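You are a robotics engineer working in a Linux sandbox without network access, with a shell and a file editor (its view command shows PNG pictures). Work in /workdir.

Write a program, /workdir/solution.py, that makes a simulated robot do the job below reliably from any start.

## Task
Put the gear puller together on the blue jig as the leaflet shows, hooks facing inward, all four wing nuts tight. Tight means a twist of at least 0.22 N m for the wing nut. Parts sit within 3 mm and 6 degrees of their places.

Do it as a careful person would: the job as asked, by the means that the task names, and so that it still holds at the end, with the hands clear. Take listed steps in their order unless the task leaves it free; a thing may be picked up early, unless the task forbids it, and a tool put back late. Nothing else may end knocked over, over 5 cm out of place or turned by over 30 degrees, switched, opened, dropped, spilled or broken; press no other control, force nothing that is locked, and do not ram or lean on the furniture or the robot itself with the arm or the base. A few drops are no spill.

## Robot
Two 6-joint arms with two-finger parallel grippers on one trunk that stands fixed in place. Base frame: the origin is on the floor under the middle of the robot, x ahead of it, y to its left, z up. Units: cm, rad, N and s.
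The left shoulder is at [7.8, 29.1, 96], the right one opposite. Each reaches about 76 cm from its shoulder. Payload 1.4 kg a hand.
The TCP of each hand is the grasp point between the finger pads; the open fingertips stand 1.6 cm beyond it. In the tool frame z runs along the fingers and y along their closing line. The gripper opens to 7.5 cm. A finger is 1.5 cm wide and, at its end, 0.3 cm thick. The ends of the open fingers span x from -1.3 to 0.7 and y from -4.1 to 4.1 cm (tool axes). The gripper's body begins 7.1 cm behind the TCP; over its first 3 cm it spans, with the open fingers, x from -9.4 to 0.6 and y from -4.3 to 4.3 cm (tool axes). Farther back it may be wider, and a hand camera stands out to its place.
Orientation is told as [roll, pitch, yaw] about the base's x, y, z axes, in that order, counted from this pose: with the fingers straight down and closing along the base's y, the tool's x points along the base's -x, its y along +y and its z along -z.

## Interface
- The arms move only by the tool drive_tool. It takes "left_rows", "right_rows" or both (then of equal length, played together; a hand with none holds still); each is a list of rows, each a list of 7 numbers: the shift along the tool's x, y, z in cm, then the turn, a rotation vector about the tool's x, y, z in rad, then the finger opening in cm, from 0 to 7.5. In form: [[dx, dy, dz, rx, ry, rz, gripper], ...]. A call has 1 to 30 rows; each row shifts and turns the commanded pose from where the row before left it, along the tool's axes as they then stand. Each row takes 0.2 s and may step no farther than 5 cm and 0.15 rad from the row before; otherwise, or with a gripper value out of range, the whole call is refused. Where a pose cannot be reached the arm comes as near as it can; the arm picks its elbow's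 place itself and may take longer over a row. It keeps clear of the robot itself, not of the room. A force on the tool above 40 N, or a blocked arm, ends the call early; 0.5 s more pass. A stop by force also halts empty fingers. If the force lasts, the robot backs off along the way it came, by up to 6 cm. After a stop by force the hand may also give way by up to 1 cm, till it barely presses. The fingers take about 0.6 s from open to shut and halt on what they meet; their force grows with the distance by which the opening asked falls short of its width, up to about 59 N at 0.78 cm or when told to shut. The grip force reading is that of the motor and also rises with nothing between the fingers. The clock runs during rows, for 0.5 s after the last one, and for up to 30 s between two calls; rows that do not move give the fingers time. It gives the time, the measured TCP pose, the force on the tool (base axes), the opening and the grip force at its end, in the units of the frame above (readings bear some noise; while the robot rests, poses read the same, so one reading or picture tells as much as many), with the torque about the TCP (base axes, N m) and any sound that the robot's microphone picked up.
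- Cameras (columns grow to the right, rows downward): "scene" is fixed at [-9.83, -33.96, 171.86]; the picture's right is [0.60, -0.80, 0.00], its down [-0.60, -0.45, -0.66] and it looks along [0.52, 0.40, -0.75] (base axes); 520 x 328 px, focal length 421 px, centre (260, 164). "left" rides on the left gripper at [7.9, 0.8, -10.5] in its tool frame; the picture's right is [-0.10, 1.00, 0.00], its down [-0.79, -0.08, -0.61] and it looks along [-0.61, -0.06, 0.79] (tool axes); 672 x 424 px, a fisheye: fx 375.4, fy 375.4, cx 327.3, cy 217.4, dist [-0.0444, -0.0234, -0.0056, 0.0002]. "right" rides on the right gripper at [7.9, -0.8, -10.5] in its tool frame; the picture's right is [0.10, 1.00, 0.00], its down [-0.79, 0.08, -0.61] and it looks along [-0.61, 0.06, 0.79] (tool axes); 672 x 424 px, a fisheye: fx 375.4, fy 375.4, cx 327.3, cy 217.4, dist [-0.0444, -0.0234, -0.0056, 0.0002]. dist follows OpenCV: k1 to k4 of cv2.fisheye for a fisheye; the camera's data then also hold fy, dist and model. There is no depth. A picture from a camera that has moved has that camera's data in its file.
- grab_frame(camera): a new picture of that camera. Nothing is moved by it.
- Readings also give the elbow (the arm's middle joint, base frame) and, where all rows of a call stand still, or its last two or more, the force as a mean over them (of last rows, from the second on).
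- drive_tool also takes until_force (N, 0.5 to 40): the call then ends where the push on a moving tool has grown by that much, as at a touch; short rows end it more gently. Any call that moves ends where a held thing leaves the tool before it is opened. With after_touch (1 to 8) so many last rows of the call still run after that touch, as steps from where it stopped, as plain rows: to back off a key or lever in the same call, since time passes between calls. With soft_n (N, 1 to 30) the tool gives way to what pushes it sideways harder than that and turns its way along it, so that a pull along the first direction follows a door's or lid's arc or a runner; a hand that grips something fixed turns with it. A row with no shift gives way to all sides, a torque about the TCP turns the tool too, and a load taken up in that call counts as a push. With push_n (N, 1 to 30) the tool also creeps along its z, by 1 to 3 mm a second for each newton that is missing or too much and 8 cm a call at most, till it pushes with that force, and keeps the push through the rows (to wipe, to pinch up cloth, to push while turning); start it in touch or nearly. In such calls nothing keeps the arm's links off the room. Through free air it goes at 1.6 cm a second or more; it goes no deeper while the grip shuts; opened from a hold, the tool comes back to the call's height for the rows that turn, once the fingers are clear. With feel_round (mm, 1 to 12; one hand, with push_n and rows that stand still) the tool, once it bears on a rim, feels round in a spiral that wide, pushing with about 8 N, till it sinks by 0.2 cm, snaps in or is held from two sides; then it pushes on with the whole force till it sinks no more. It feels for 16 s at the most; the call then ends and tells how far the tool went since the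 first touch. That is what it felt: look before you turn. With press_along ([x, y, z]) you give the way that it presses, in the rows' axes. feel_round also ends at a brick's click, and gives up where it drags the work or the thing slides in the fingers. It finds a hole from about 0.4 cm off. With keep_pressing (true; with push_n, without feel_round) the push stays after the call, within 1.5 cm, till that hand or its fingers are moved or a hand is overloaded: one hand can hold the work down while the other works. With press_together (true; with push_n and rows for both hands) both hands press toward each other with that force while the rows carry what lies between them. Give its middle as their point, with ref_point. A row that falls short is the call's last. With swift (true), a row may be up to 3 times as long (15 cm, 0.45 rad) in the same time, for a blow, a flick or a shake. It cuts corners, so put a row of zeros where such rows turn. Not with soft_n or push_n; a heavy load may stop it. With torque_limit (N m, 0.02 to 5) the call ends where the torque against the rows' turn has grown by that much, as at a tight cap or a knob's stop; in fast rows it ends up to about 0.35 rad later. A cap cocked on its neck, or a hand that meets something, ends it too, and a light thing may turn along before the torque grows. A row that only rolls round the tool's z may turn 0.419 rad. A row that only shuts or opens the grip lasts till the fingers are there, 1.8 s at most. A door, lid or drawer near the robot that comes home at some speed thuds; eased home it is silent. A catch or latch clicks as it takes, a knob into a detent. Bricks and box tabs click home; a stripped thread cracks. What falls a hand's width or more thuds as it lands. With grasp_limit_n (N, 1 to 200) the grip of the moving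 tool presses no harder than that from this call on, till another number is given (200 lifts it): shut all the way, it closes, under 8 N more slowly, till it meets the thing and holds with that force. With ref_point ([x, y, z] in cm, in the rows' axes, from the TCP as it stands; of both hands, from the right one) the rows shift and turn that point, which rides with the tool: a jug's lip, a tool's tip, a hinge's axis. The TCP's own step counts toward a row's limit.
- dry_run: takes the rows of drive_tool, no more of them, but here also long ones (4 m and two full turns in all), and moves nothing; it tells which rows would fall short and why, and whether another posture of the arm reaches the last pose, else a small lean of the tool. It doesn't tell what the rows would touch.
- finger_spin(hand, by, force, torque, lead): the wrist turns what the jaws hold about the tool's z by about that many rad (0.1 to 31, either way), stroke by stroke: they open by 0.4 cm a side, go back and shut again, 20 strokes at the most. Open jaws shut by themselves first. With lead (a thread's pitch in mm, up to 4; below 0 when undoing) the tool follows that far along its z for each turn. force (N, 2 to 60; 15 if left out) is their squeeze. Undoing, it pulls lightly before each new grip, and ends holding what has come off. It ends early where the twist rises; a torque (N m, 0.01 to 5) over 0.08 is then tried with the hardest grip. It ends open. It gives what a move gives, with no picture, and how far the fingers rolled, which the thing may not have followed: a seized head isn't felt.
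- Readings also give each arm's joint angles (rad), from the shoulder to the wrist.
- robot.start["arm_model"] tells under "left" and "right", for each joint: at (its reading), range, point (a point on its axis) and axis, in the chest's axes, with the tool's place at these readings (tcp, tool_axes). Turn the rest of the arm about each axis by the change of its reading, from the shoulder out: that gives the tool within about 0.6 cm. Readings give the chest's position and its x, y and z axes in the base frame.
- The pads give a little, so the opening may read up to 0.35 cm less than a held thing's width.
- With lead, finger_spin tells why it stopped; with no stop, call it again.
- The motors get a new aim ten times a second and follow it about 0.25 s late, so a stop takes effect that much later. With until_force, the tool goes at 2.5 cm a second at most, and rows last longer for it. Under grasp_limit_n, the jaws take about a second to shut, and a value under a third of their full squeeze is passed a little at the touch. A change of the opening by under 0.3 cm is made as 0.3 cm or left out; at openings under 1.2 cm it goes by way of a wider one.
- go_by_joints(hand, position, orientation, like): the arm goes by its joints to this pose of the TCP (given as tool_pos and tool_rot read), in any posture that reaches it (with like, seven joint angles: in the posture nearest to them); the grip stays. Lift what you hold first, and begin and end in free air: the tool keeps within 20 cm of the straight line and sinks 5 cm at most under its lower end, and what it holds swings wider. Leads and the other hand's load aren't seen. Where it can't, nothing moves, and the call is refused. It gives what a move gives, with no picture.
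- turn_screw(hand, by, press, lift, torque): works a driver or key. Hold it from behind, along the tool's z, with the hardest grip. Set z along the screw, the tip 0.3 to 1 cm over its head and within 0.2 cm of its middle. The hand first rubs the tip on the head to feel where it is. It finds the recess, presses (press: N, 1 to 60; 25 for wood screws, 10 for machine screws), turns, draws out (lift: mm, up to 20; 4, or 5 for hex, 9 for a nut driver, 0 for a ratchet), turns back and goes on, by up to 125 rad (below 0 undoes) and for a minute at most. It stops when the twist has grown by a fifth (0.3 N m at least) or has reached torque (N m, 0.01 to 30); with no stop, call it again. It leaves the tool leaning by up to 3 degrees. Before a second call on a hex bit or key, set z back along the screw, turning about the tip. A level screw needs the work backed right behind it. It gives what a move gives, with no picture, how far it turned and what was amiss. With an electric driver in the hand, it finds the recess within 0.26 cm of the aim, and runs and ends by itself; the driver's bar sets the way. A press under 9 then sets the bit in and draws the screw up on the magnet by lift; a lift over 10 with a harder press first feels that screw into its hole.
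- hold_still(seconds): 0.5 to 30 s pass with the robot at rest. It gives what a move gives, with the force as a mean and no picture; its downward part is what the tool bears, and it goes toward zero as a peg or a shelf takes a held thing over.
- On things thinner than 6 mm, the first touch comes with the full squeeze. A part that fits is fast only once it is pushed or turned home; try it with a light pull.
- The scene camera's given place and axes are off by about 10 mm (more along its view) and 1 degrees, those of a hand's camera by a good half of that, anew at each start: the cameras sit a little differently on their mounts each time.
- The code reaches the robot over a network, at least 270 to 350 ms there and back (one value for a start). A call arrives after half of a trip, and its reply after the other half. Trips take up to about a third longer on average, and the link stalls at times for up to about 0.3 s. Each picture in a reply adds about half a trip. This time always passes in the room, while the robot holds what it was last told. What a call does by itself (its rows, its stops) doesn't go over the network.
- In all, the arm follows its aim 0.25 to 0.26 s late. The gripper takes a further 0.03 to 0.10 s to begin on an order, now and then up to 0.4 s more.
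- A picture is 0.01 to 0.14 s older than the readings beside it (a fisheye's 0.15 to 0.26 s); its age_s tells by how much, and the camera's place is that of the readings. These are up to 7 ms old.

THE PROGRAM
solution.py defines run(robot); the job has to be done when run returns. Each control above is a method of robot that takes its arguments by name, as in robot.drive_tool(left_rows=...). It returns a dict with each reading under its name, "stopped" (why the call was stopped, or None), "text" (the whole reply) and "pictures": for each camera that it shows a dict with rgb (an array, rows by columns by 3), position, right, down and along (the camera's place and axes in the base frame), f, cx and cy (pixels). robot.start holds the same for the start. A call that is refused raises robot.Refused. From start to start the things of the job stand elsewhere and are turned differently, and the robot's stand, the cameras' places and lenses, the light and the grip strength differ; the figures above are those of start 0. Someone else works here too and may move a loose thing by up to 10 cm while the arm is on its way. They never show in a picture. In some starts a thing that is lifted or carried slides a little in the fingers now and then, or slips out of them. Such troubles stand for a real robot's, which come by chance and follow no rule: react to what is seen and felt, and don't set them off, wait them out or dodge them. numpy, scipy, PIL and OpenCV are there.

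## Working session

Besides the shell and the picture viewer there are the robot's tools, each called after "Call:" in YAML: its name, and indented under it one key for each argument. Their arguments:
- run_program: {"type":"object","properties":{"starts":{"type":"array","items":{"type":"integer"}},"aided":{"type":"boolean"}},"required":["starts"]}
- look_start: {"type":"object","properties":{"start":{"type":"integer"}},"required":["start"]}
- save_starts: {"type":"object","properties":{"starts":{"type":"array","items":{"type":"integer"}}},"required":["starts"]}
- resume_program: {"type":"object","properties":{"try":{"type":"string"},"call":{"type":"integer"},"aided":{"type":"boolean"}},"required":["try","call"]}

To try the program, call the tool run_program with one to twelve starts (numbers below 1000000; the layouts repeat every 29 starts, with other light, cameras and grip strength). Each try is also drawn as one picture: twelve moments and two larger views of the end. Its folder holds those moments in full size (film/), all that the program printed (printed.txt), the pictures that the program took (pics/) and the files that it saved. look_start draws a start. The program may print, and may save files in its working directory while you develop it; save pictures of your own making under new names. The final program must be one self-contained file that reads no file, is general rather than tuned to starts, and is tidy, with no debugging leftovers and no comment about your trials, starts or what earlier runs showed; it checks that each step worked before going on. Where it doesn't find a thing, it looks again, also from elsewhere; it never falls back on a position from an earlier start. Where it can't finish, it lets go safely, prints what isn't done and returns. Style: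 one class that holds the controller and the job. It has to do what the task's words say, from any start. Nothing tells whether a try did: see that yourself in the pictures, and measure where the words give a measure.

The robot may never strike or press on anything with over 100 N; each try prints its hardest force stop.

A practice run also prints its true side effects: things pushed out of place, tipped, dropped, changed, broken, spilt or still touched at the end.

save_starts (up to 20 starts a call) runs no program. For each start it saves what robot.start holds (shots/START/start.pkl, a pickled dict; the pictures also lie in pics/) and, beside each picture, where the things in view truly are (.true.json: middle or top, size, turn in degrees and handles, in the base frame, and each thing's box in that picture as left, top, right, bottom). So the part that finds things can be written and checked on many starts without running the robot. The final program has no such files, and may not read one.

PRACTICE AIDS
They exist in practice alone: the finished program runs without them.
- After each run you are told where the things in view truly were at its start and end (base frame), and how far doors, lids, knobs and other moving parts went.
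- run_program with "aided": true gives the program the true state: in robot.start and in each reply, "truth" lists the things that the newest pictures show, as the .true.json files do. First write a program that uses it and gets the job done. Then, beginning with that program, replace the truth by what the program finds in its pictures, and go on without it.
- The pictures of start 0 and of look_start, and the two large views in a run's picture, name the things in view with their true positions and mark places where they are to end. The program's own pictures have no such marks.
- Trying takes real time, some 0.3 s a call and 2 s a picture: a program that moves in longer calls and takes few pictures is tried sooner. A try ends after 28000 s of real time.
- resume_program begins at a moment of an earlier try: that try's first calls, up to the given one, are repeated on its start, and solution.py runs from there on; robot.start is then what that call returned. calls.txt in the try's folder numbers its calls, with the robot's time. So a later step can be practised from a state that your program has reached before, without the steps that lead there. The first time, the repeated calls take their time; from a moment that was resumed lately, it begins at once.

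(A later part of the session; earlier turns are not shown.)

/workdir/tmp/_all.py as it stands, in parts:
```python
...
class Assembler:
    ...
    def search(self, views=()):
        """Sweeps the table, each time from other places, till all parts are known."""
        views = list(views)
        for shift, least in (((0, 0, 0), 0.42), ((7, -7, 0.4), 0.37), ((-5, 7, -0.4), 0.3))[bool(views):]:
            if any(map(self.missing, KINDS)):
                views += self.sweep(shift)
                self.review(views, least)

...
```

```bash
cd /workdir && python3 - <<'E'
import glob,re
for f in sorted(glob.glob('runs/03[24]_*/log.txt')):
    L=[l.rstrip() for l in open(f) if ' jig ' not in l]
    for i,l in enumerate(L):
        if ' seat washer' in l and re.search(r' (sunk|tap|shaken|levelled) ',L[i-1]):
            nx=L[i+1]
            print(f[5:16],L[i-1][:48].ljust(48),'|',l[l.index('washer')+7:][:46],'|', nx[nx.index('washer')+7:][:30] if ' seat washer' in nx else '--'+nx[:22], 'BAD' if 'trouble' in L[i+2] else '')
E
```

```text
032_start29 480 shaken [  0.9  -1.1   3.2 |  0.9   1.3  -1.1 | 0.37 [ -0.0  -0.1   6.8 | -0.0   0.0  -0.0] el | 0.63 [  0.5  -0.2   0.9 |  0.5 
032_start29 505 levelled [  1.6  -0.4   1.6 | -0.7   0.6   0 | 0.41 [  0.0   0.0   6.7 | -0.1  -0.0   0.0] el | 0.79 [ -0.3   0.0  -0.5 | -0.1 
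032_start29 531 levelled [  3.0  -1.5   2.5 | -0.2   0.2   0 | 0.47 [  0.1   0.0   7.2 |  0.6   0.7   0.0] el | 0.80 [  0.4   0.5  -0.2 | -0.2 
032_start29 553 tap [ -0.7   0.5   4.1 | -0.3   0.9   0.2]   | 0.40 [  0.0  -0.0   7.3 |  0.0   0.0   0.0] el | 0.72 [  0.1   0.1   0.4 |  0.1 
032_start32 512 levelled [  3.2  -0.9   3.1 | -0.4   0.2   0 | 0.51 [  0.1   0.1   5.8 |  0.0   0.2   0.0] el | 0.71 [ -0.0  -0.2   0.1 |  0.1 
032_start32 536 shaken [ -0.6   0.6   2.1 | -1.3   0.8   0.6 | 0.46 [ -0.0   0.0   6.7 | -0.2   0.1   0.0] el | 0.76 [  0.2  -0.3  -0.1 |  0.4 
032_start32 557 tap [ -0.3  -2.2   5.4 | -0.7  -0.6   0.1]   | 0.55 [ -0.1   0.0   6.8 |  0.3  -0.3   0.0] el | 0.81 [  0.3  -0.0   0.3 |  0.0 
032_start32 577 tap [ -0.7   1.1   5.9 |  1.2  -1.1   0.4]   | 0.40 [  0.1  -0.1   7.2 | -0.1  -0.1   0.0] el | 0.78 [  0.1   0.4   0.6 | -0.3 
032_start33 854 levelled [  0.6   1.3   4.2 | -0.1  -0.3  -0 | 0.66 [  0.1  -0.4   5.8 | -0.0   1.0   0.0] el | 0.68 [  0.1  -0.6   0.2 |  0.1 
032_start33 875 shaken [  0.3  -1.2   6.0 | -0.4  -1.3  -0.8 | 0.74 [  0.1   0.3   5.9 | -0.1   1.1  -0.0] el | 0.73 [  0.1   0.5   0.2 | -0.2 
032_start33 896 shaken [  0.1  -1.0   7.4 |  0.2   0.3  -1.1 | 0.68 [ -0.0  -0.2   6.8 |  0.2   0.9   0.0] el | 0.64 [ -0.3  -0.3  -0.2 |  0.1 
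032_start33 921 levelled [  0.8   0.8   2.6 |  0.0   0.8  -0 | 0.45 [ -0.1   0.1   7.4 | -0.1  -0.0  -0.0] el | 0.71 [ -0.2   0.1   0.2 |  0.2 
032_start39 565 tap [ -1.5   0.1   5.5 | -0.1  -0.1   0.2]   | 0.60 [  0.0   0.0   5.7 | -0.2   1.0   0.0] el | 0.74 [  0.1  -0.2   0.2 |  0.1 
032_start39 585 tap [ -1.8   0.4   4.7 |  0.1   0.2   0.2]   | 0.39 [  0.0  -0.1   7.2 |  0.2   0.0   0.0] el | 0.73 [ -0.2   0.1  -0.2 | -0.0 
032_start39 605 tap [  0.1  -0.3   5.1 |  0.6  -0.1   0.2]   | 0.60 [ -0.0   0.1   5.1 | -0.6   0.5   0.0] el | 0.75 [  0.1   0.2   0.4 | -0.0 
032_start39 624 shaken [  0.2  -0.6   6.4 |  0.3  -0.2   0.5 | 0.71 [  0.3  -0.3   6.3 | -0.6   1.1  -0.0] el | 0.68 [ -0.3   0.2  -0.1 |  0.1 
032_start42 484 tap [  0.6  -0.7   4.7 | -0.2  -0.4  -0.1]   | 0.48 [ -0.0   0.1   5.5 |  0.0   0.6   0.0] el | 0.78 [  0.2   0.1   0.4 | -0.1 
032_start42 503 tap [ -0.3   0.8   3.1 | -0.2   0.3   0.1]   | 0.35 [ -0.0   0.0   7.1 |  0.0  -0.0  -0.0] el | 0.75 [  0.2  -0.0   0.2 | -0.1 
032_start42 523 tap [ -1.0  -0.6   2.8 | -0.6   0.7   0.1]   | 0.51 [  0.1   0.0   4.5 | -0.0  -0.2  -0.0] el | 0.79 [  0.5   0.7   0.1 |  0.0 
032_start42 542 tap [ -0.9   0.1   6.6 |  0.4  -0.2   0.1]   | 0.64 [  0.1  -0.1   6.2 |  0.1   0.0  -0.0] el | 0.68 [ -0.1  -0.2  -0.2 |  0.1 
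032_start48 541 tap [ -0.7   1.1   3.8 | -0.2   1.4   0.2]   | 0.36 [ -0.0   0.0   6.9 |  0.0  -0.1   0.0] el | --545 held washer 0.76 [ 
032_start48 547 tap [ -0.4  -0.7   7.3 | -0.1   0.9  -0.1]   | 0.52 [ -0.1  -0.2   6.9 |  0.1  -0.1   0.0] el | 0.65 [  0.1   0.1   0.1 | -0.0 
032_start48 570 shaken [  0.3   0.9   4.8 | -0.2  -0.9  -0.6 | 0.66 [  0.1   0.1   5.3 | -0.2   1.1  -0.0] el | 0.65 [  0.2   0.2   0.3 | -0.1 
032_start48 594 shaken [  0.4   0.1   6.4 | -0.5   1.3  -0.6 | 0.58 [  0.0  -0.2   6.4 |  0.2   0.3  -0.0] el | 0.68 [  0.1   0.2   0.1 | -0.0 
032_start48 619 levelled [ -0.0   0.7   2.5 | -0.1   0.7   0 | 0.33 [ -0.0   0.0   6.2 | -0.0  -0.0   0.0] el | 0.66 [ -0.2  -0.3  -0.1 |  0.1 
032_start51 592 tap [ -1.2   0.7   5.7 | -0.6   0.2   0.1]   | 0.54 [ -0.3  -0.2   6.9 |  0.2  -0.1   0.0] el | 0.76 [  0.0  -0.4   0.4 | -0.1 
032_start51 612 tap [ -0.9  -1.0   4.8 | -1.5   0.7  -0.1]   | 0.58 [ -0.2  -0.1   7.0 |  0.1  -0.1  -0.0] el | 0.81 [  0.5   0.2   0.0 | -0.2 
032_start51 633 tap [ -0.3  -1.0   5.5 | -0.4  -0.1  -0.1]   | 0.66 [  0.1  -0.1   4.3 |  0.0   0.3   0.0] el | 0.71 [ -0.5  -0.4  -0.5 |  0.3 
032_start51 653 shaken [  1.2  -1.2   6.7 |  0.1  -0.1   0.8 | 0.62 [  0.0   0.2   6.4 | -1.1   0.8   0.0] el | 0.73 [  0.1  -0.2   0.0 |  0.3 
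032_start53 553 levelled [  1.5  -3.4   4.2 | -1.1   0.6  -0 | 0.42 [ -0.0  -0.0   7.4 |  0.2   0.2  -0.0] el | 0.73 [ -0.2  -0.6   0.5 |  0.2 
032_start53 583 levelled [  2.4   1.0   2.3 |  0.5   0.4   0 | 0.48 [ -0.0   0.0   6.2 | -0.1   0.0  -0.0] el | 0.71 [ -0.2   0.1  -0.2 |  0.2 
032_start53 606 levelled [ -0.3   1.7   3.2 |  0.7   0.6   0 | 0.45 [ -0.0  -0.0   7.0 |  0.1  -0.1   0.0] el | 0.76 [ -0.3   0.0  -0.1 |  0.2 
032_start53 624 tap [ -1.9   1.5   4.5 | -0.8   0.4   0.2]   | 0.50 [ -0.1   0.0   5.1 | -0.4  -0.1  -0.0] el | 0.68 [  0.4  -0.1   0.3 |  0.1 
034_start61 463 levelled [ -1.8  -0.4   7.3 | -0.3   0.0   0 | 0.53 [  0.0   0.0   7.3 | -0.3   0.1   0.0] el | 0.42 [  0.0   0.0  -0.1 | -0.0 BAD
034_start61 563 tap [ -1.2  -2.5   7.8 | -0.2   1.2  -0.1]   | 0.50 [ -0.0   0.0   7.5 | -0.1   0.1   0.0] el | 0.34 [ -0.1  -0.2  -0.5 |  0.2 BAD
034_start61 762 levelled [  3.3  -3.2   7.7 | -1.3  -0.3  -1 | 0.52 [  0.0   0.0   7.6 | -0.3   0.0   0.0] el | --766 held washer 0.76 [ 
034_start61 844 shaken [ -0.1   0.8   2.1 |  1.4   1.8  -0.6 | 0.41 [  0.1   0.2   5.3 |  0.1   0.5  -0.0] el | 0.47 [  0.3  -0.1   0.7 | -0.1 BAD
034_start61 895 levelled [  2.0   4.2   4.8 |  0.4  -0.5   0 | 0.69 [ -0.0   0.0   7.3 | -0.1  -0.2   0.0] el | 0.34 [ -0.2  -0.0  -0.3 |  0.1 BAD
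034_start66 706 levelled [  0.3  -3.7   7.2 |  0.4  -0.5  -0 | 0.36 [ -0.0  -0.1   7.8 |  0.2  -0.1   0.0] el | --710 held washer 0.81 [ 
034_start66 737 tap [  0.2  -2.2   7.9 | -1.1   0.3  -0.2]   | 0.39 [ -0.0  -0.1   8.1 |  0.0  -0.2   0.0] el | --739 !! trouble a washe 
034_start66 850 levelled [  0.8  -3.3   3.2 | -0.5  -0.2  -0 | 0.52 [  0.0   0.0   7.6 |  0.1   0.2   0.0] el | 0.49 [  0.1   0.1   0.1 |  0.1 BAD
034_start66 885 levelled [  2.5  -2.2   0.6 |  0.0   0.1  -0 | 0.53 [  0.0  -0.0   5.3 |  0.1   0.1   0.0] el | 0.49 [  0.0  -0.0   0.1 |  0.0 
034_start66 995 shaken [  1.3   1.1   1.4 |  0.8   0.0  -0.2 | 0.45 [ -0.0   0.1   4.9 | -0.1   0.0   0.0] el | 0.73 [  0.2  -0.0   0.4 |  0.0 
034_start67 530 tap [  1.3  -0.9   4.9 | -0.7  -0.3  -0.2]   | 0.48 [ -0.0  -0.0   6.1 |  0.1   0.1   0.0] el | 0.76 [  0.2   0.0   0.3 | -0.2 
034_start67 556 levelled [  1.3   2.8   2.8 |  0.4   0.3   0 | 0.54 [  0.0  -0.1   5.6 | -0.1  -0.1  -0.0] el | 0.71 [  0.1   0.2   0.3 | -0.2 
034_start67 581 levelled [  2.0   1.3   1.6 |  0.1  -0.3   0 | 0.41 [  0.2  -0.2   6.1 |  0.3   0.1   0.0] el | 0.78 [ -0.3   0.4   0.1 | -0.1 
034_start67 618 tap [ -0.5   1.7   7.2 |  0.6   0.9   0.2]   | 0.55 [ -0.3   0.4   9.6 |  0.3  -0.7  -0.0] el | 0.66 [  0.2   0.1   0.4 | -0.0 
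034_start68 480 tap [  2.5  -1.4   5.0 |  0.6  -0.5  -0.3]   | 0.77 [  0.0  -0.0   6.6 | -0.4   1.0   0.0] el | 0.82 [ -0.1   0.1  -0.2 |  0.1 
034_start68 500 tap [ -0.4   2.7   6.1 |  0.5  -0.1   0.3]   | 0.71 [ -0.1   0.2   5.7 | -0.1   0.2   0.0] el | 0.80 [  0.4  -0.0   0.8 | -0.1 
034_start68 527 levelled [  1.7   1.0   3.1 | -0.1   0.0   0 | 0.61 [  0.2  -0.3   7.7 |  0.1  -0.0  -0.0] el | 0.76 [  0.5   0.1   0.7 | -0.0 
034_start68 548 tap [ -0.2  -0.3   5.6 |  0.1   0.2   0.1]   | 0.61 [ -0.0   0.0   6.5 |  0.2   0.1  -0.0] el | 0.71 [  0.1  -0.1   0.1 |  0.2 
034_start71 522 levelled [  1.0   0.8   0.9 |  0.4  -0.4   0 | 0.30 [ -0.0  -0.0   5.7 | -0.1   0.0   0.0] el | 0.77 [ -0.2   0.2  -0.1 |  0.2 
034_start71 544 shaken [  1.8  -0.9   3.9 |  0.1  -0.2   0.3 | 0.45 [ -0.0   0.0   5.8 | -0.1   0.2   0.0] el | 0.67 [ -0.3   0.5  -0.2 | -0.1 
034_start71 564 shaken [ -0.2  -0.2   3.3 |  0.7   0.9   0.7 | 0.47 [  0.0   0.1   5.6 | -0.4  -0.5  -0.0] el | 0.76 [  0.1   0.2   0.1 |  0.0 
034_start71 584 shaken [ -0.1   0.8   2.6 |  0.2  -0.2   1.0 | 0.61 [  0.3  -0.4   5.5 |  0.0   0.2   0.0] el | 0.73 [  0.3  -0.7  -0.2 |  0.3 
034_start73 404 tap [  0.9  -0.3   8.0 |  0.5  -0.1   0.0]   | 0.75 [  0.1  -0.3   8.9 |  0.2  -0.1  -0.0] el | 0.57 [  0.4  -0.6   0.1 |  0.1 BAD
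034_start73 443 levelled [  0.7   1.3   3.5 | -0.0  -0.2   0 | 0.55 [  0.0   0.0   6.3 | -0.2   0.4   0.0] el | 0.76 [  0.3  -0.0   0.4 | -0.1 BAD
034_start73 478 shaken [  0.7   0.4   7.8 |  0.9  -1.2   0.7 | 0.68 [ -0.1   0.1   8.4 |  0.3  -0.4  -0.0] el | 0.73 [ -0.1   0.1   0.0 | -0.1 
034_start73 503 levelled [  0.8  -0.0   1.8 |  0.3   1.0  -0 | 0.39 [  0.1  -0.2   7.1 |  0.0   0.1  -0.0] el | 0.82 [ -0.3  -0.4  -0.4 |  0.3 
034_start76 455 shaken [  0.6   1.3   1.9 | -1.0   0.2  -0.5 | 0.36 [ -0.0   0.0   5.6 | -0.1  -0.1   0.0] el | 0.78 [  0.5  -0.1   0.8 |  0.1 
034_start76 488 levelled [ -0.2   0.3   1.5 | -0.7  -0.7   0 | 0.72 [  0.1   0.4   4.7 | -0.0   0.9  -0.0] el | 0.72 [  0.1   0.2   0.2 | -0.1 
034_start76 510 tap [ -0.4  -0.1   7.5 | -0.4   0.2   0.2]   | 0.65 [ -0.2  -0.4   6.9 | -0.1  -0.2   0.0] el | 0.84 [  0.3   0.3   0.3 | -0.2 
034_start76 539 levelled [  1.6   1.4   4.0 |  0.2   0.8  -0 | 0.50 [ -0.2   0.2   6.9 | -0.0  -0.0  -0.0] el | 0.78 [  0.2  -0.4  -0.3 |  0.6 
034_start77 496 tap [ -0.1   0.3   5.6 |  0.3   1.4   0.0]   | 0.64 [  0.1  -0.4   5.8 |  0.0   1.5  -0.0] el | 0.68 [  0.1  -0.6   0.2 |  0.2 
034_start77 523 shaken [  0.8   1.0   5.1 |  0.5  -1.5  -0.5 | 0.67 [  0.1   0.0   5.5 | -0.3   1.5  -0.0] el | 0.68 [  0.3  -0.2   0.5 | -0.0 BAD
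034_start77 559 levelled [  1.0  -1.6   2.8 | -0.6   0.3  -0 | 0.45 [ -0.0  -0.2   5.4 |  0.3  -0.0  -0.0] el | 0.66 [  0.2  -0.4   0.2 |  0.1 
034_start77 586 levelled [  1.1   0.4   4.7 |  0.1   0.6  -0 | 0.59 [  0.0   0.2   6.7 | -0.2   0.1  -0.0] el | 0.74 [ -0.0   0.2   0.0 | -0.1 
034_start82 541 levelled [  4.7   0.2   6.0 | -0.9  -1.1  -0 | 0.66 [ -0.0   0.0   6.9 | -0.2  -0.4   0.0] el | 0.79 [ -0.2  -0.4   0.3 |  0.3 
034_start82 598 levelled [ -0.2   2.0   0.8 | -0.3  -0.3   0 | 0.56 [  0.1  -0.0   7.2 | -0.5   0.5   0.0] el | 0.74 [  0.3  -0.2  -0.1 |  0.3 
034_start82 621 tap [  0.9   0.8   5.8 |  1.2   0.4  -0.0]   | 0.56 [  0.0   0.0   6.3 | -1.0   0.5   0.0] el | 0.83 [ -0.1   0.0  -0.1 |  0.1 
034_start82 639 shaken [ -1.0   2.0   5.7 |  0.1   0.0   0.6 | 0.64 [ -0.1   0.0   7.6 |  0.2  -0.2  -0.0] el | 0.71 [  0.1  -0.0   0.1 |  0.2 
034_start83 543 shaken [  2.0  -2.1   5.0 | -0.0  -0.1   0.3 | 0.45 [ -0.0  -0.0   6.1 |  0.0  -0.1  -0.0] el | 0.70 [  0.1  -0.3  -0.0 |  0.4 
034_start83 567 shaken [  0.5  -0.1   5.3 | -0.6   1.5   0.5 | 0.48 [  0.0  -0.0   6.6 |  0.1   0.2   0.0] el | 0.71 [  0.1  -0.1   0.1 |  0.1 
034_start83 591 tap [  0.8  -0.0   5.4 | -0.6   0.4  -0.1]   | 0.65 [  0.1  -0.1   5.3 | -0.2   0.5   0.0] el | 0.83 [ -0.0  -0.1  -0.1 |  0.0 
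034_start83 609 tap [  0.0   0.0   7.3 | -0.4   0.8   0.1]   | 0.62 [ -0.2   0.2   7.0 |  0.1  -0.3   0.0] el | 0.74 [  0.0  -0.2  -0.2 | -0.1 
034_start85 439 levelled [  3.4   1.1   3.6 |  0.3  -0.3   0 | 0.66 [  0.0  -0.1   6.9 | -0.1   0.1  -0.0] el | 0.78 [  0.3  -0.0   0.6 |  0.3 
034_start85 470 levelled [  1.8  -2.2   4.3 |  0.0   0.7   0 | 0.67 [ -0.0   0.0   5.8 | -0.1  -0.1  -0.0] el | 0.81 [ -0.1   0.2  -0.3 | -0.0 
034_start85 521 levelled [  2.6   3.5   2.7 |  0.8   0.7   0 | 0.62 [  0.0  -0.0   7.4 |  0.2  -0.1  -0.0] el | 0.74 [ -0.2   0.2   0.1 |  0.0 
034_start85 548 levelled [  1.9   2.0   2.1 | -0.1  -0.4   0 | 0.43 [  0.1   0.0   6.9 | -0.4   0.2   0.0] el | 0.64 [  0.5   0.0   0.4 |  0.3 
```

```bash
cd /workdir && ls runs | sed 's/_start.*//' | sort | uniq -c | tail -12; grep -H 'slipped\|sits wrongly\|sound' runs/0[23]*_*/log.txt | cut -c1-170
```

```text
      3 023
     12 024
     12 025
      1 026
      4 027
      3 028
      8 029
      5 030
      5 031
     11 032
      3 033
     11 034
runs/027_start0/log.txt:139 !! trouble a bolt slipped
runs/027_start0/log.txt:270 !! trouble a bolt sits wrongly in the fingers
runs/029_start32/log.txt:315 !! trouble a link slipped
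runs/029_start33/log.txt:1809 !! trouble a nut slipped
runs/029_start33/log.txt:2274 !! trouble a nut slipped
runs/029_start33/log.txt:2293 !! trouble a nut slipped
runs/029_start33/log.txt:2314 !! trouble a nut slipped
runs/029_start33/log.txt:2361 !! trouble a nut slipped
runs/029_start33/log.txt:2834 !! trouble a nut slipped
runs/029_start33/log.txt:2855 !! trouble a nut slipped
runs/029_start33/log.txt:2875 !! trouble a nut slipped
runs/029_start33/log.txt:2936 !! trouble a nut slipped
runs/029_start33/log.txt:2959 !! trouble a nut slipped
runs/029_start33/log.txt:2980 !! trouble a nut slipped
runs/029_start33/log.txt:3000 !! trouble a nut slipped
runs/029_start33/log.txt:3016 !! trouble a nut slipped
runs/029_start33/log.txt:3074 !! trouble a nut slipped
runs/029_start33/log.txt:3093 !! trouble a nut slipped
runs/029_start33/log.txt:3114 !! trouble a nut slipped
runs/029_start33/log.txt:3134 !! trouble a nut slipped
runs/029_start33/log.txt:3155 !! trouble a nut slipped
runs/029_start33/log.txt:3176 !! trouble a nut slipped
runs/029_start33/log.txt:3197 !! trouble a nut slipped
runs/029_start33/log.txt:3213 !! trouble a nut slipped
runs/029_start33/log.txt:4012 !! trouble a nut slipped
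runs/029_start33/log.txt:4798 !! trouble a nut slipped
runs/029_start33/log.txt:4815 !! trouble a nut slipped
runs/029_start37/log.txt:450 !! trouble a jaw sits wrongly in the fingers
runs/029_start48/log.txt:296 !! trouble a bolt sits wrongly in the fingers
runs/029_start48/log.txt:505 !! trouble a jaw slipped
runs/029_start48/log.txt:771 !! trouble a jaw slipped
runs/029_start51/log.txt:961 !! trouble a nut slipped
runs/029_start51/log.txt:984 !! trouble a nut slipped
runs/029_start51/log.txt:1017 !! trouble a nut slipped
runs/029_start51/log.txt:1050 !! trouble a nut slipped
runs/029_start51/log.txt:1071 !! trouble a nut slipped
runs/029_start51/log.txt:1092 !! trouble a nut slipped
runs/029_start51/log.txt:1115 !! trouble a nut slipped
runs/029_start51/log.txt:1139 !! trouble a nut slipped
runs/029_start51/log.txt:1162 !! trouble a nut slipped
runs/029_start51/log.txt:1398 !! trouble a nut slipped
runs/029_start51/log.txt:1421 !! trouble a nut slipped
runs/029_start51/log.txt:1445 !! trouble a nut slipped
runs/029_start51/log.txt:1469 !! trouble a nut slipped
runs/029_start51/log.txt:1493 !! trouble a nut slipped
runs/029_start51/log.txt:1516 !! trouble a nut slipped
runs/029_start51/log.txt:1708 !! trouble a nut slipped
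runs/029_start51/log.txt:1731 !! trouble a nut slipped
runs/029_start51/log.txt:1751 !! trouble a nut slipped
runs/029_start51/log.txt:1774 !! trouble a nut slipped
runs/029_start51/log.txt:1795 !! trouble a nut slipped
runs/029_start51/log.txt:1818 !! trouble a nut slipped
runs/029_start51/log.txt:1861 !! trouble a nut slipped
runs/029_start51/log.txt:1882 !! trouble a nut slipped
runs/029_start51/log.txt:1926 !! trouble a nut slipped
runs/029_start51/log.txt:1948 !! trouble a nut slipped
runs/029_start53/log.txt:565 !! trouble a washer sits wrongly in the fingers
runs/032_start29/log.txt:385 !! trouble a link slipped
runs/032_start32/log.txt:201 !! trouble a bolt sits wrongly in the fingers
runs/032_start32/log.txt:423 !! trouble a link slipped
runs/032_start33/log.txt:!! sound 675 ['heard: thud']
runs/032_start33/log.txt:676 !! trouble a jaw slipped
runs/032_start33/log.txt:1324 !! trouble a nut slipped
runs/032_start48/log.txt:111 !! trouble a bolt slipped
runs/032_start53/log.txt:661 !! trouble a nut sits wrongly in the fingers
runs/034_start66/log.txt:924 !! trouble a washer slipped
runs/034_start66/log.txt:972 !! trouble a washer slipped
runs/034_start68/log.txt:1177 !! trouble a nut slipped
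```

```bash
cd /workdir && grep -n "def tint" -A22 src/a_geom.py; grep -n "def gather" -A16 src/a_geom.py; grep -n "def refit" -A22 src/a_geom.py; grep -n "def settle" -A45 src/a_geom.py; cat dev/st.py; cat dev/lib.py; cat src/e_cal.py | sed -n '60,115p'
```

```text
401:def tint(rgb):
402-    """About -0.4 on wood, 0 on steel, 0.7 on the jig's blue and below -1 on the yoke's red."""
403-    return np.log(rgb + 2) @ np.float32([-1.4, 1, 0.4])
404-
405-
406-def brightness(rgb):
407-    return np.log(rgb.mean(-1) + 2)
408-
409-
410-def paleness(rgb):
411-    """Higher on the boards' light, yellow wood than on the table."""
412-    return np.log(rgb + 2) @ np.float32([-0.35, 1.1, -0.6])
413-
414-
415-def yellowness(rgb):
416-    """Higher on brass than on wood."""
417-    return np.log(rgb + 2) @ np.float32([0, 1, -1])
418-
419-
420-def usual(measure, plain):
421-    """The median of a measure over the plain pixels round each pixel."""
422-    middle = np.median(measure[plain]) if plain.any() else measure.mean()
423-    return middle + cv2.medianBlur(np.uint8(np.clip(128.5 + 160 * (measure - middle) * plain, 0, 255)), 51) / 160 - 0.8
358:def gather(views, verdicts, points, prior=1e-3):
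359-    """The mean of the views' verdicts, which are pairs of pictures of a value and its weight, at points."""
360-    total, count = 0, prior
361-    for view, verdict in zip(views, verdicts):
362-        value, weight = np.moveaxis(sample(verdict, pixels_of(view, points)), -1, 0)
363-        weight = weight / (1 + (np.linalg.norm(points - view.pose[:3, 3], axis=-1) / 45) ** 6)
364-        total, count = total + weight * value, count + weight
365-    return (total / count).astype(np.float32)
366-
367-
368-def floor_plan(views, height, test):
369-    """The mean verdict of a colour test on each cell of a level plane."""
370-    verdicts = (np.dstack([test(colours(view)), view.usable]).astype(np.float32) for view in views)
371-    return gather(views, verdicts, np.dstack([CELLS, np.broadcast_to(height, CELLS.shape[:2])]))
372-
373-
374-def inside(pose, size, places=CELLS):
331:def refit(views, shape, pose, pivot, spread, others, reach, turns):
332-    """The best fit of a lying shape that may be turned, and shifted by up to reach pixels of the first view."""
333-    fits = [Item(pose=pose, match=0.0)]
334-    for angle in turns:
335-        start = level(*pivot, angle) @ frame(-pivot) @ pose
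336-        for shift in slide(views[0], shape, start, reach, others, 2):
337-            place = ground(views[0], pixels_of(views[0], pivot + shift[:3, 3]), pivot[2])
338-            fits.append(settle(views, shape, frame(place - pivot) @ start, frame(place), spread, others, (4, 3, 3, 2.5, 2.5)))
339-    return max(fits, key=lambda fit: fit.match)
340-
341-
342-# ---------------------------------------------------------------- the table from above
343-
344-CELL = 0.4
345-CELLS = np.stack(np.meshgrid(np.arange(10, 95, CELL), np.arange(-95, 105, CELL), indexing='ij'), -1)
346-
347-
348-def cell_of(points):
349-    """The index of the cells under points."""
350-    index = np.round((points[..., :2] - CELLS[0, 0]) / CELL).astype(int)
351-    return tuple(np.moveaxis(np.clip(index, 0, np.subtract(CELLS.shape[:2], 1)), -1, 0))
352-
353-
278:def settle(views, shape, pose, pivot, spread, others=(), reaches=(6, 4, 3, 2.5, 2.5)):
279-    """Moves a shape about a pivot frame till its edges lie on those of the pictures.
280-
281-    spread tells how far the start may be off along and about the pivot's axes.  Gives the pose,
282-    how uncertain it is, and the share of the edges that the pictures confirm.
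283-    """
284-    spread, offset, moved = np.maximum(spread, 1e-6), inverse(pivot) @ pose, pivot
285-    steps = [np.eye(4)] + [nudge(step) for step in np.eye(6) * 1e-3]
286-    for number, reach in enumerate(reaches):
287-        if number % 2 == 0:
288-            visible = [(view, k) for view in views if len(k := outline(view, shape, moved @ offset, others)) >= 8]
289-        if not visible:
290-            return Item(pose=pose, match=0.0)
291-        columns = []
292-        for view, k in visible:
293-            points = np.array([carry(moved @ step @ offset, shape.points[k]) for step in steps])
294-            at, normals, scale, found, strength = edge_offsets(view, points[0], shape.along[k] @ (moved @ offset)[:3, :3].T, reach)
295-            slope = np.sum((pixels_of(view, points[1:]) - at) * normals, 2).T * 1e3 * spread
296-            columns.append((slope, found, strength, shape.length[k] * scale))
297-        slope, found, strength, span = map(np.concatenate, zip(*columns))
298-        prior, step = gap(pivot, moved) / spread, np.zeros(6)
299-        for width in (reach, 0.5 * reach, 0.3 * reach):
300-            weight = strength ** 2 * np.minimum(span, 6) / 4 / (1 + ((found - slope @ step) / width) ** 2) ** 2 / len(visible) ** 0.5
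301-            normal = (slope.T * weight) @ slope + np.eye(6)
302-            step = np.linalg.solve(normal, (slope.T * weight) @ found - prior)
303-        moved = moved @ nudge(step * spread)
304-    confirmed = np.clip(strength * 2.5 - 0.4, 0, 1) * np.exp(-0.5 * (found - slope @ step) ** 2)
305-    return Item(pose=moved @ offset, match=float(confirmed @ span / span.sum()), doubt=np.linalg.inv(normal) * np.outer(spread, spread))
306-
307-
308-def slide(view, shape, pose, reach, others=(), count=1):
309-    """The shifts of a shape across the line of sight, up to reach pixels, that suit the picture best."""
310-    k = outline(view, shape, pose, others)
311-    if len(k) < 8:
312-        return []
313-    k = k[np.unique(np.linspace(0, len(k) - 1, 220).astype(int))]
314-    points = carry(pose, shape.points[k])
315-    at, normals, scale = across(view, points, shape.along[k] @ pose[:3, :3].T)
316-    span = np.minimum(shape.length[k] * scale, 6)
317-    middle = points.mean(0)
318-    sight = middle - view.pose[:3, 3]
319-    sideways = unit(np.cross(sight, view.pose[:3, 1]))
320-    ways = np.array([sideways, unit(np.cross(sight, sideways))]) * np.linalg.norm(sight) / view.lens.f
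321-    flow = np.stack([pixels_of(view, points + way) - at for way in ways])
322-    steps = np.arange(-reach, reach + 0.1, 1.5)
323-    grid = np.stack(np.meshgrid(steps, steps, indexing='ij'), -1)
exec(open('/workdir/dev/data.py').read())
say=print
class Dev(Assembler):
    def note(s,*a): pass
Spy=lambda r:r
exec(open('/workdir/dev/aid.py').read())
def state(run,st):
    D=loadrun(run); j=load(Item(start=D['start']),f'/workdir/runs/{run}/state_{st}.pkl'); return j
def ang(T): return round(np.degrees(np.arcsin(-T[2,0])))
import sys,glob,pickle,time
for f in sorted(glob.glob('/workdir/src/[a-y]_*.py')): _src=globals().get('_src','')+open(f).read()
open('/workdir/tmp/_all.py','w').write(_src); exec(compile(_src,'/workdir/tmp/_all.py','exec')); del _src
sys.path.insert(0,'/workdir/dev')
from mont import mont
np.set_printoptions(precision=3,suppress=True,linewidth=200)
def draw(view,things,others=(),s=2,img=None,col=(0,255,0)):
    im=cv2.resize(np.clip(view.raw[:,:,::-1] if hasattr(view,'raw') else view.rgb[:,:,::-1],0,255).astype(np.uint8),None,fx=s,fy=s,interpolation=cv2.INTER_CUBIC) if img is None else img
    for shape,pose in things:
      for u in pixels_of(view,carry(pose,shape.points[outline(view,shape,pose,others)])):
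        x,y=np.round((u+0.5)*s-0.5).astype(int); im[y,x]=col
        if s>=3: im[y:y+2,x:x+2]=col
    return im
def crop(view,im,p,w,h,s):
    u=pixels_of(view,p); x=int(np.clip(u[0]-w/2,0,672-w));y=int(np.clip(u[1]-h/2,0,424-h))
    return cv2.rotate(im[y*s:(y+h)*s,x*s:(x+w)*s],cv2.ROTATE_180)
def loadrun(run):
    d=pickle.load(open(glob.glob(f'/workdir/runs/{run}/log.pkl')[0],'rb'))
    d['pics']=[e for e in d['log'] if e['kind']=='pic']
    return d
def rgb(e): return cv2.imdecode(e['pic']['rgb'],1)
def viewof(e,pose=None):
    p=dict(e['pic']);p['rgb']=rgb(e); v=make_view(p,e['pose'] if pose is None else pose); v.raw=p['rgb']; v.opening=e['op']; v.joints=e['q']; return v
    def sharpen(self, views):
        """Calibrates with whatever these views show of the jig, and brings their poses up to date."""
        for view in views:
            view.pose, view.tool = self.camera(view.arm, view.joints), tool_at(view.arm, view.joints)
            if not any(sighting.joints is view.joints for sighting in self.sightings):
                self.sight_jig(view, 0.3, True)
        for view in views:
            view.pose, view.tool = self.camera(view.arm, view.joints), tool_at(view.arm, view.joints)

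    def others(self, view, thing):
        """The shapes and poses of what may hide a thing in a view."""
        return [(other.shape, view.tool @ other.grip if other is view.arm.held else other.pose)
                for other in self.fixtures + self.parts if other is not thing and other.pose is not None]

    def viewpoints(self, arm, target, distances, yaws, tilts):
        """Joints from which the camera looks at a point, in clear air."""
        cloud, radial = self.surroundings(), np.arctan2(*(target - arm.foot)[1::-1])
        for distance, yaw, tilt in product(distances, yaws, tilts):
            pose = hand_pose((0, 0, 0), radial + yaw, tilt)
            pose[:3, 3] = target - pose[:3, :3] @ (LENS + distance * np.array([-0.33, 0, 0.944]))
            joints = solve(arm, pose, 0.12)
            if joints is not None and joints[2] > TAUT + 0.18 and pose[2, 3] > 84 and self.clearance(pose, cloud, 0, 7.5) > 2.2:
                yield joints

    def find_jig(self):
        """Looks over the table from above with every camera till the blue plate shows."""
        self.park(self.arms[1])
        views = []
        for yaws in ((0.75, 0.25), (1.0, 0.5, 0, -0.4)):
            for arm, yaw in product(self.arms, yaws):
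                self.travel(arm, np.array([yaw, -0.13, 1.7, 1.27, 1.57, 0]), 7.5)
                views.append(self.look(arm))
            self.jig.pose, share = best_patch(floor_plan(views, PLATE, jig_colour), JIG_SIZE, PLATE)
            if share > 0.5:
                return views
        raise Failed('the jig was not found')

    def learn_arm(self, arm, count=8):
        """Looks at the jig from stances as unlike each other as can be."""
        options = [joints for spot in ((0, 0, 0), (-6, 5, 0), (5, 3, 0), (-5, -6, 0), (4, -6, 0))
                   for joints in self.viewpoints(arm, carry(self.jig.pose, spot), (22, 30), np.linspace(-1.5, 1.5, 7), (-0.3, 0, 0.3, 0.6))]
        for joints in list(options[::3]):
            options += [joints + (0, 0, 0, 0, lean, 0) - (lean * 0.45 * arm.signs[0] * arm.signs[4], 0.04, 0, 0, 0, 0) for lean in (-0.3, 0.3)]
        cloud = self.surroundings()
        options = np.array([joints for joints in options if self.clearance(tool_at(arm, joints), cloud, 0, 7.5) > 2.2])
        chosen = [options[np.abs(options - options.mean(0)).sum(1).argmin()]]
        while len(chosen) < count:
            apart = np.linalg.norm((options[:, None] - chosen) * (1.5, 1, 1, 1, 2, 0.7), axis=2).min(1)
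            chosen.append(options[apart.argmax()])
        seen = 0
        while chosen:
            here = self.joints(arm) if seen else chosen[0]
            self.travel(arm, chosen.pop(np.abs(np.array(chosen) - here).max(1).argmin()), 7.5)
            seen += bool(self.sight_jig(self.look(arm), (3, 2, 1.5, 1)[min(seen, 3)], True))
        if seen < count / 2:
            raise Failed('the jig is not where it seemed to be')
```

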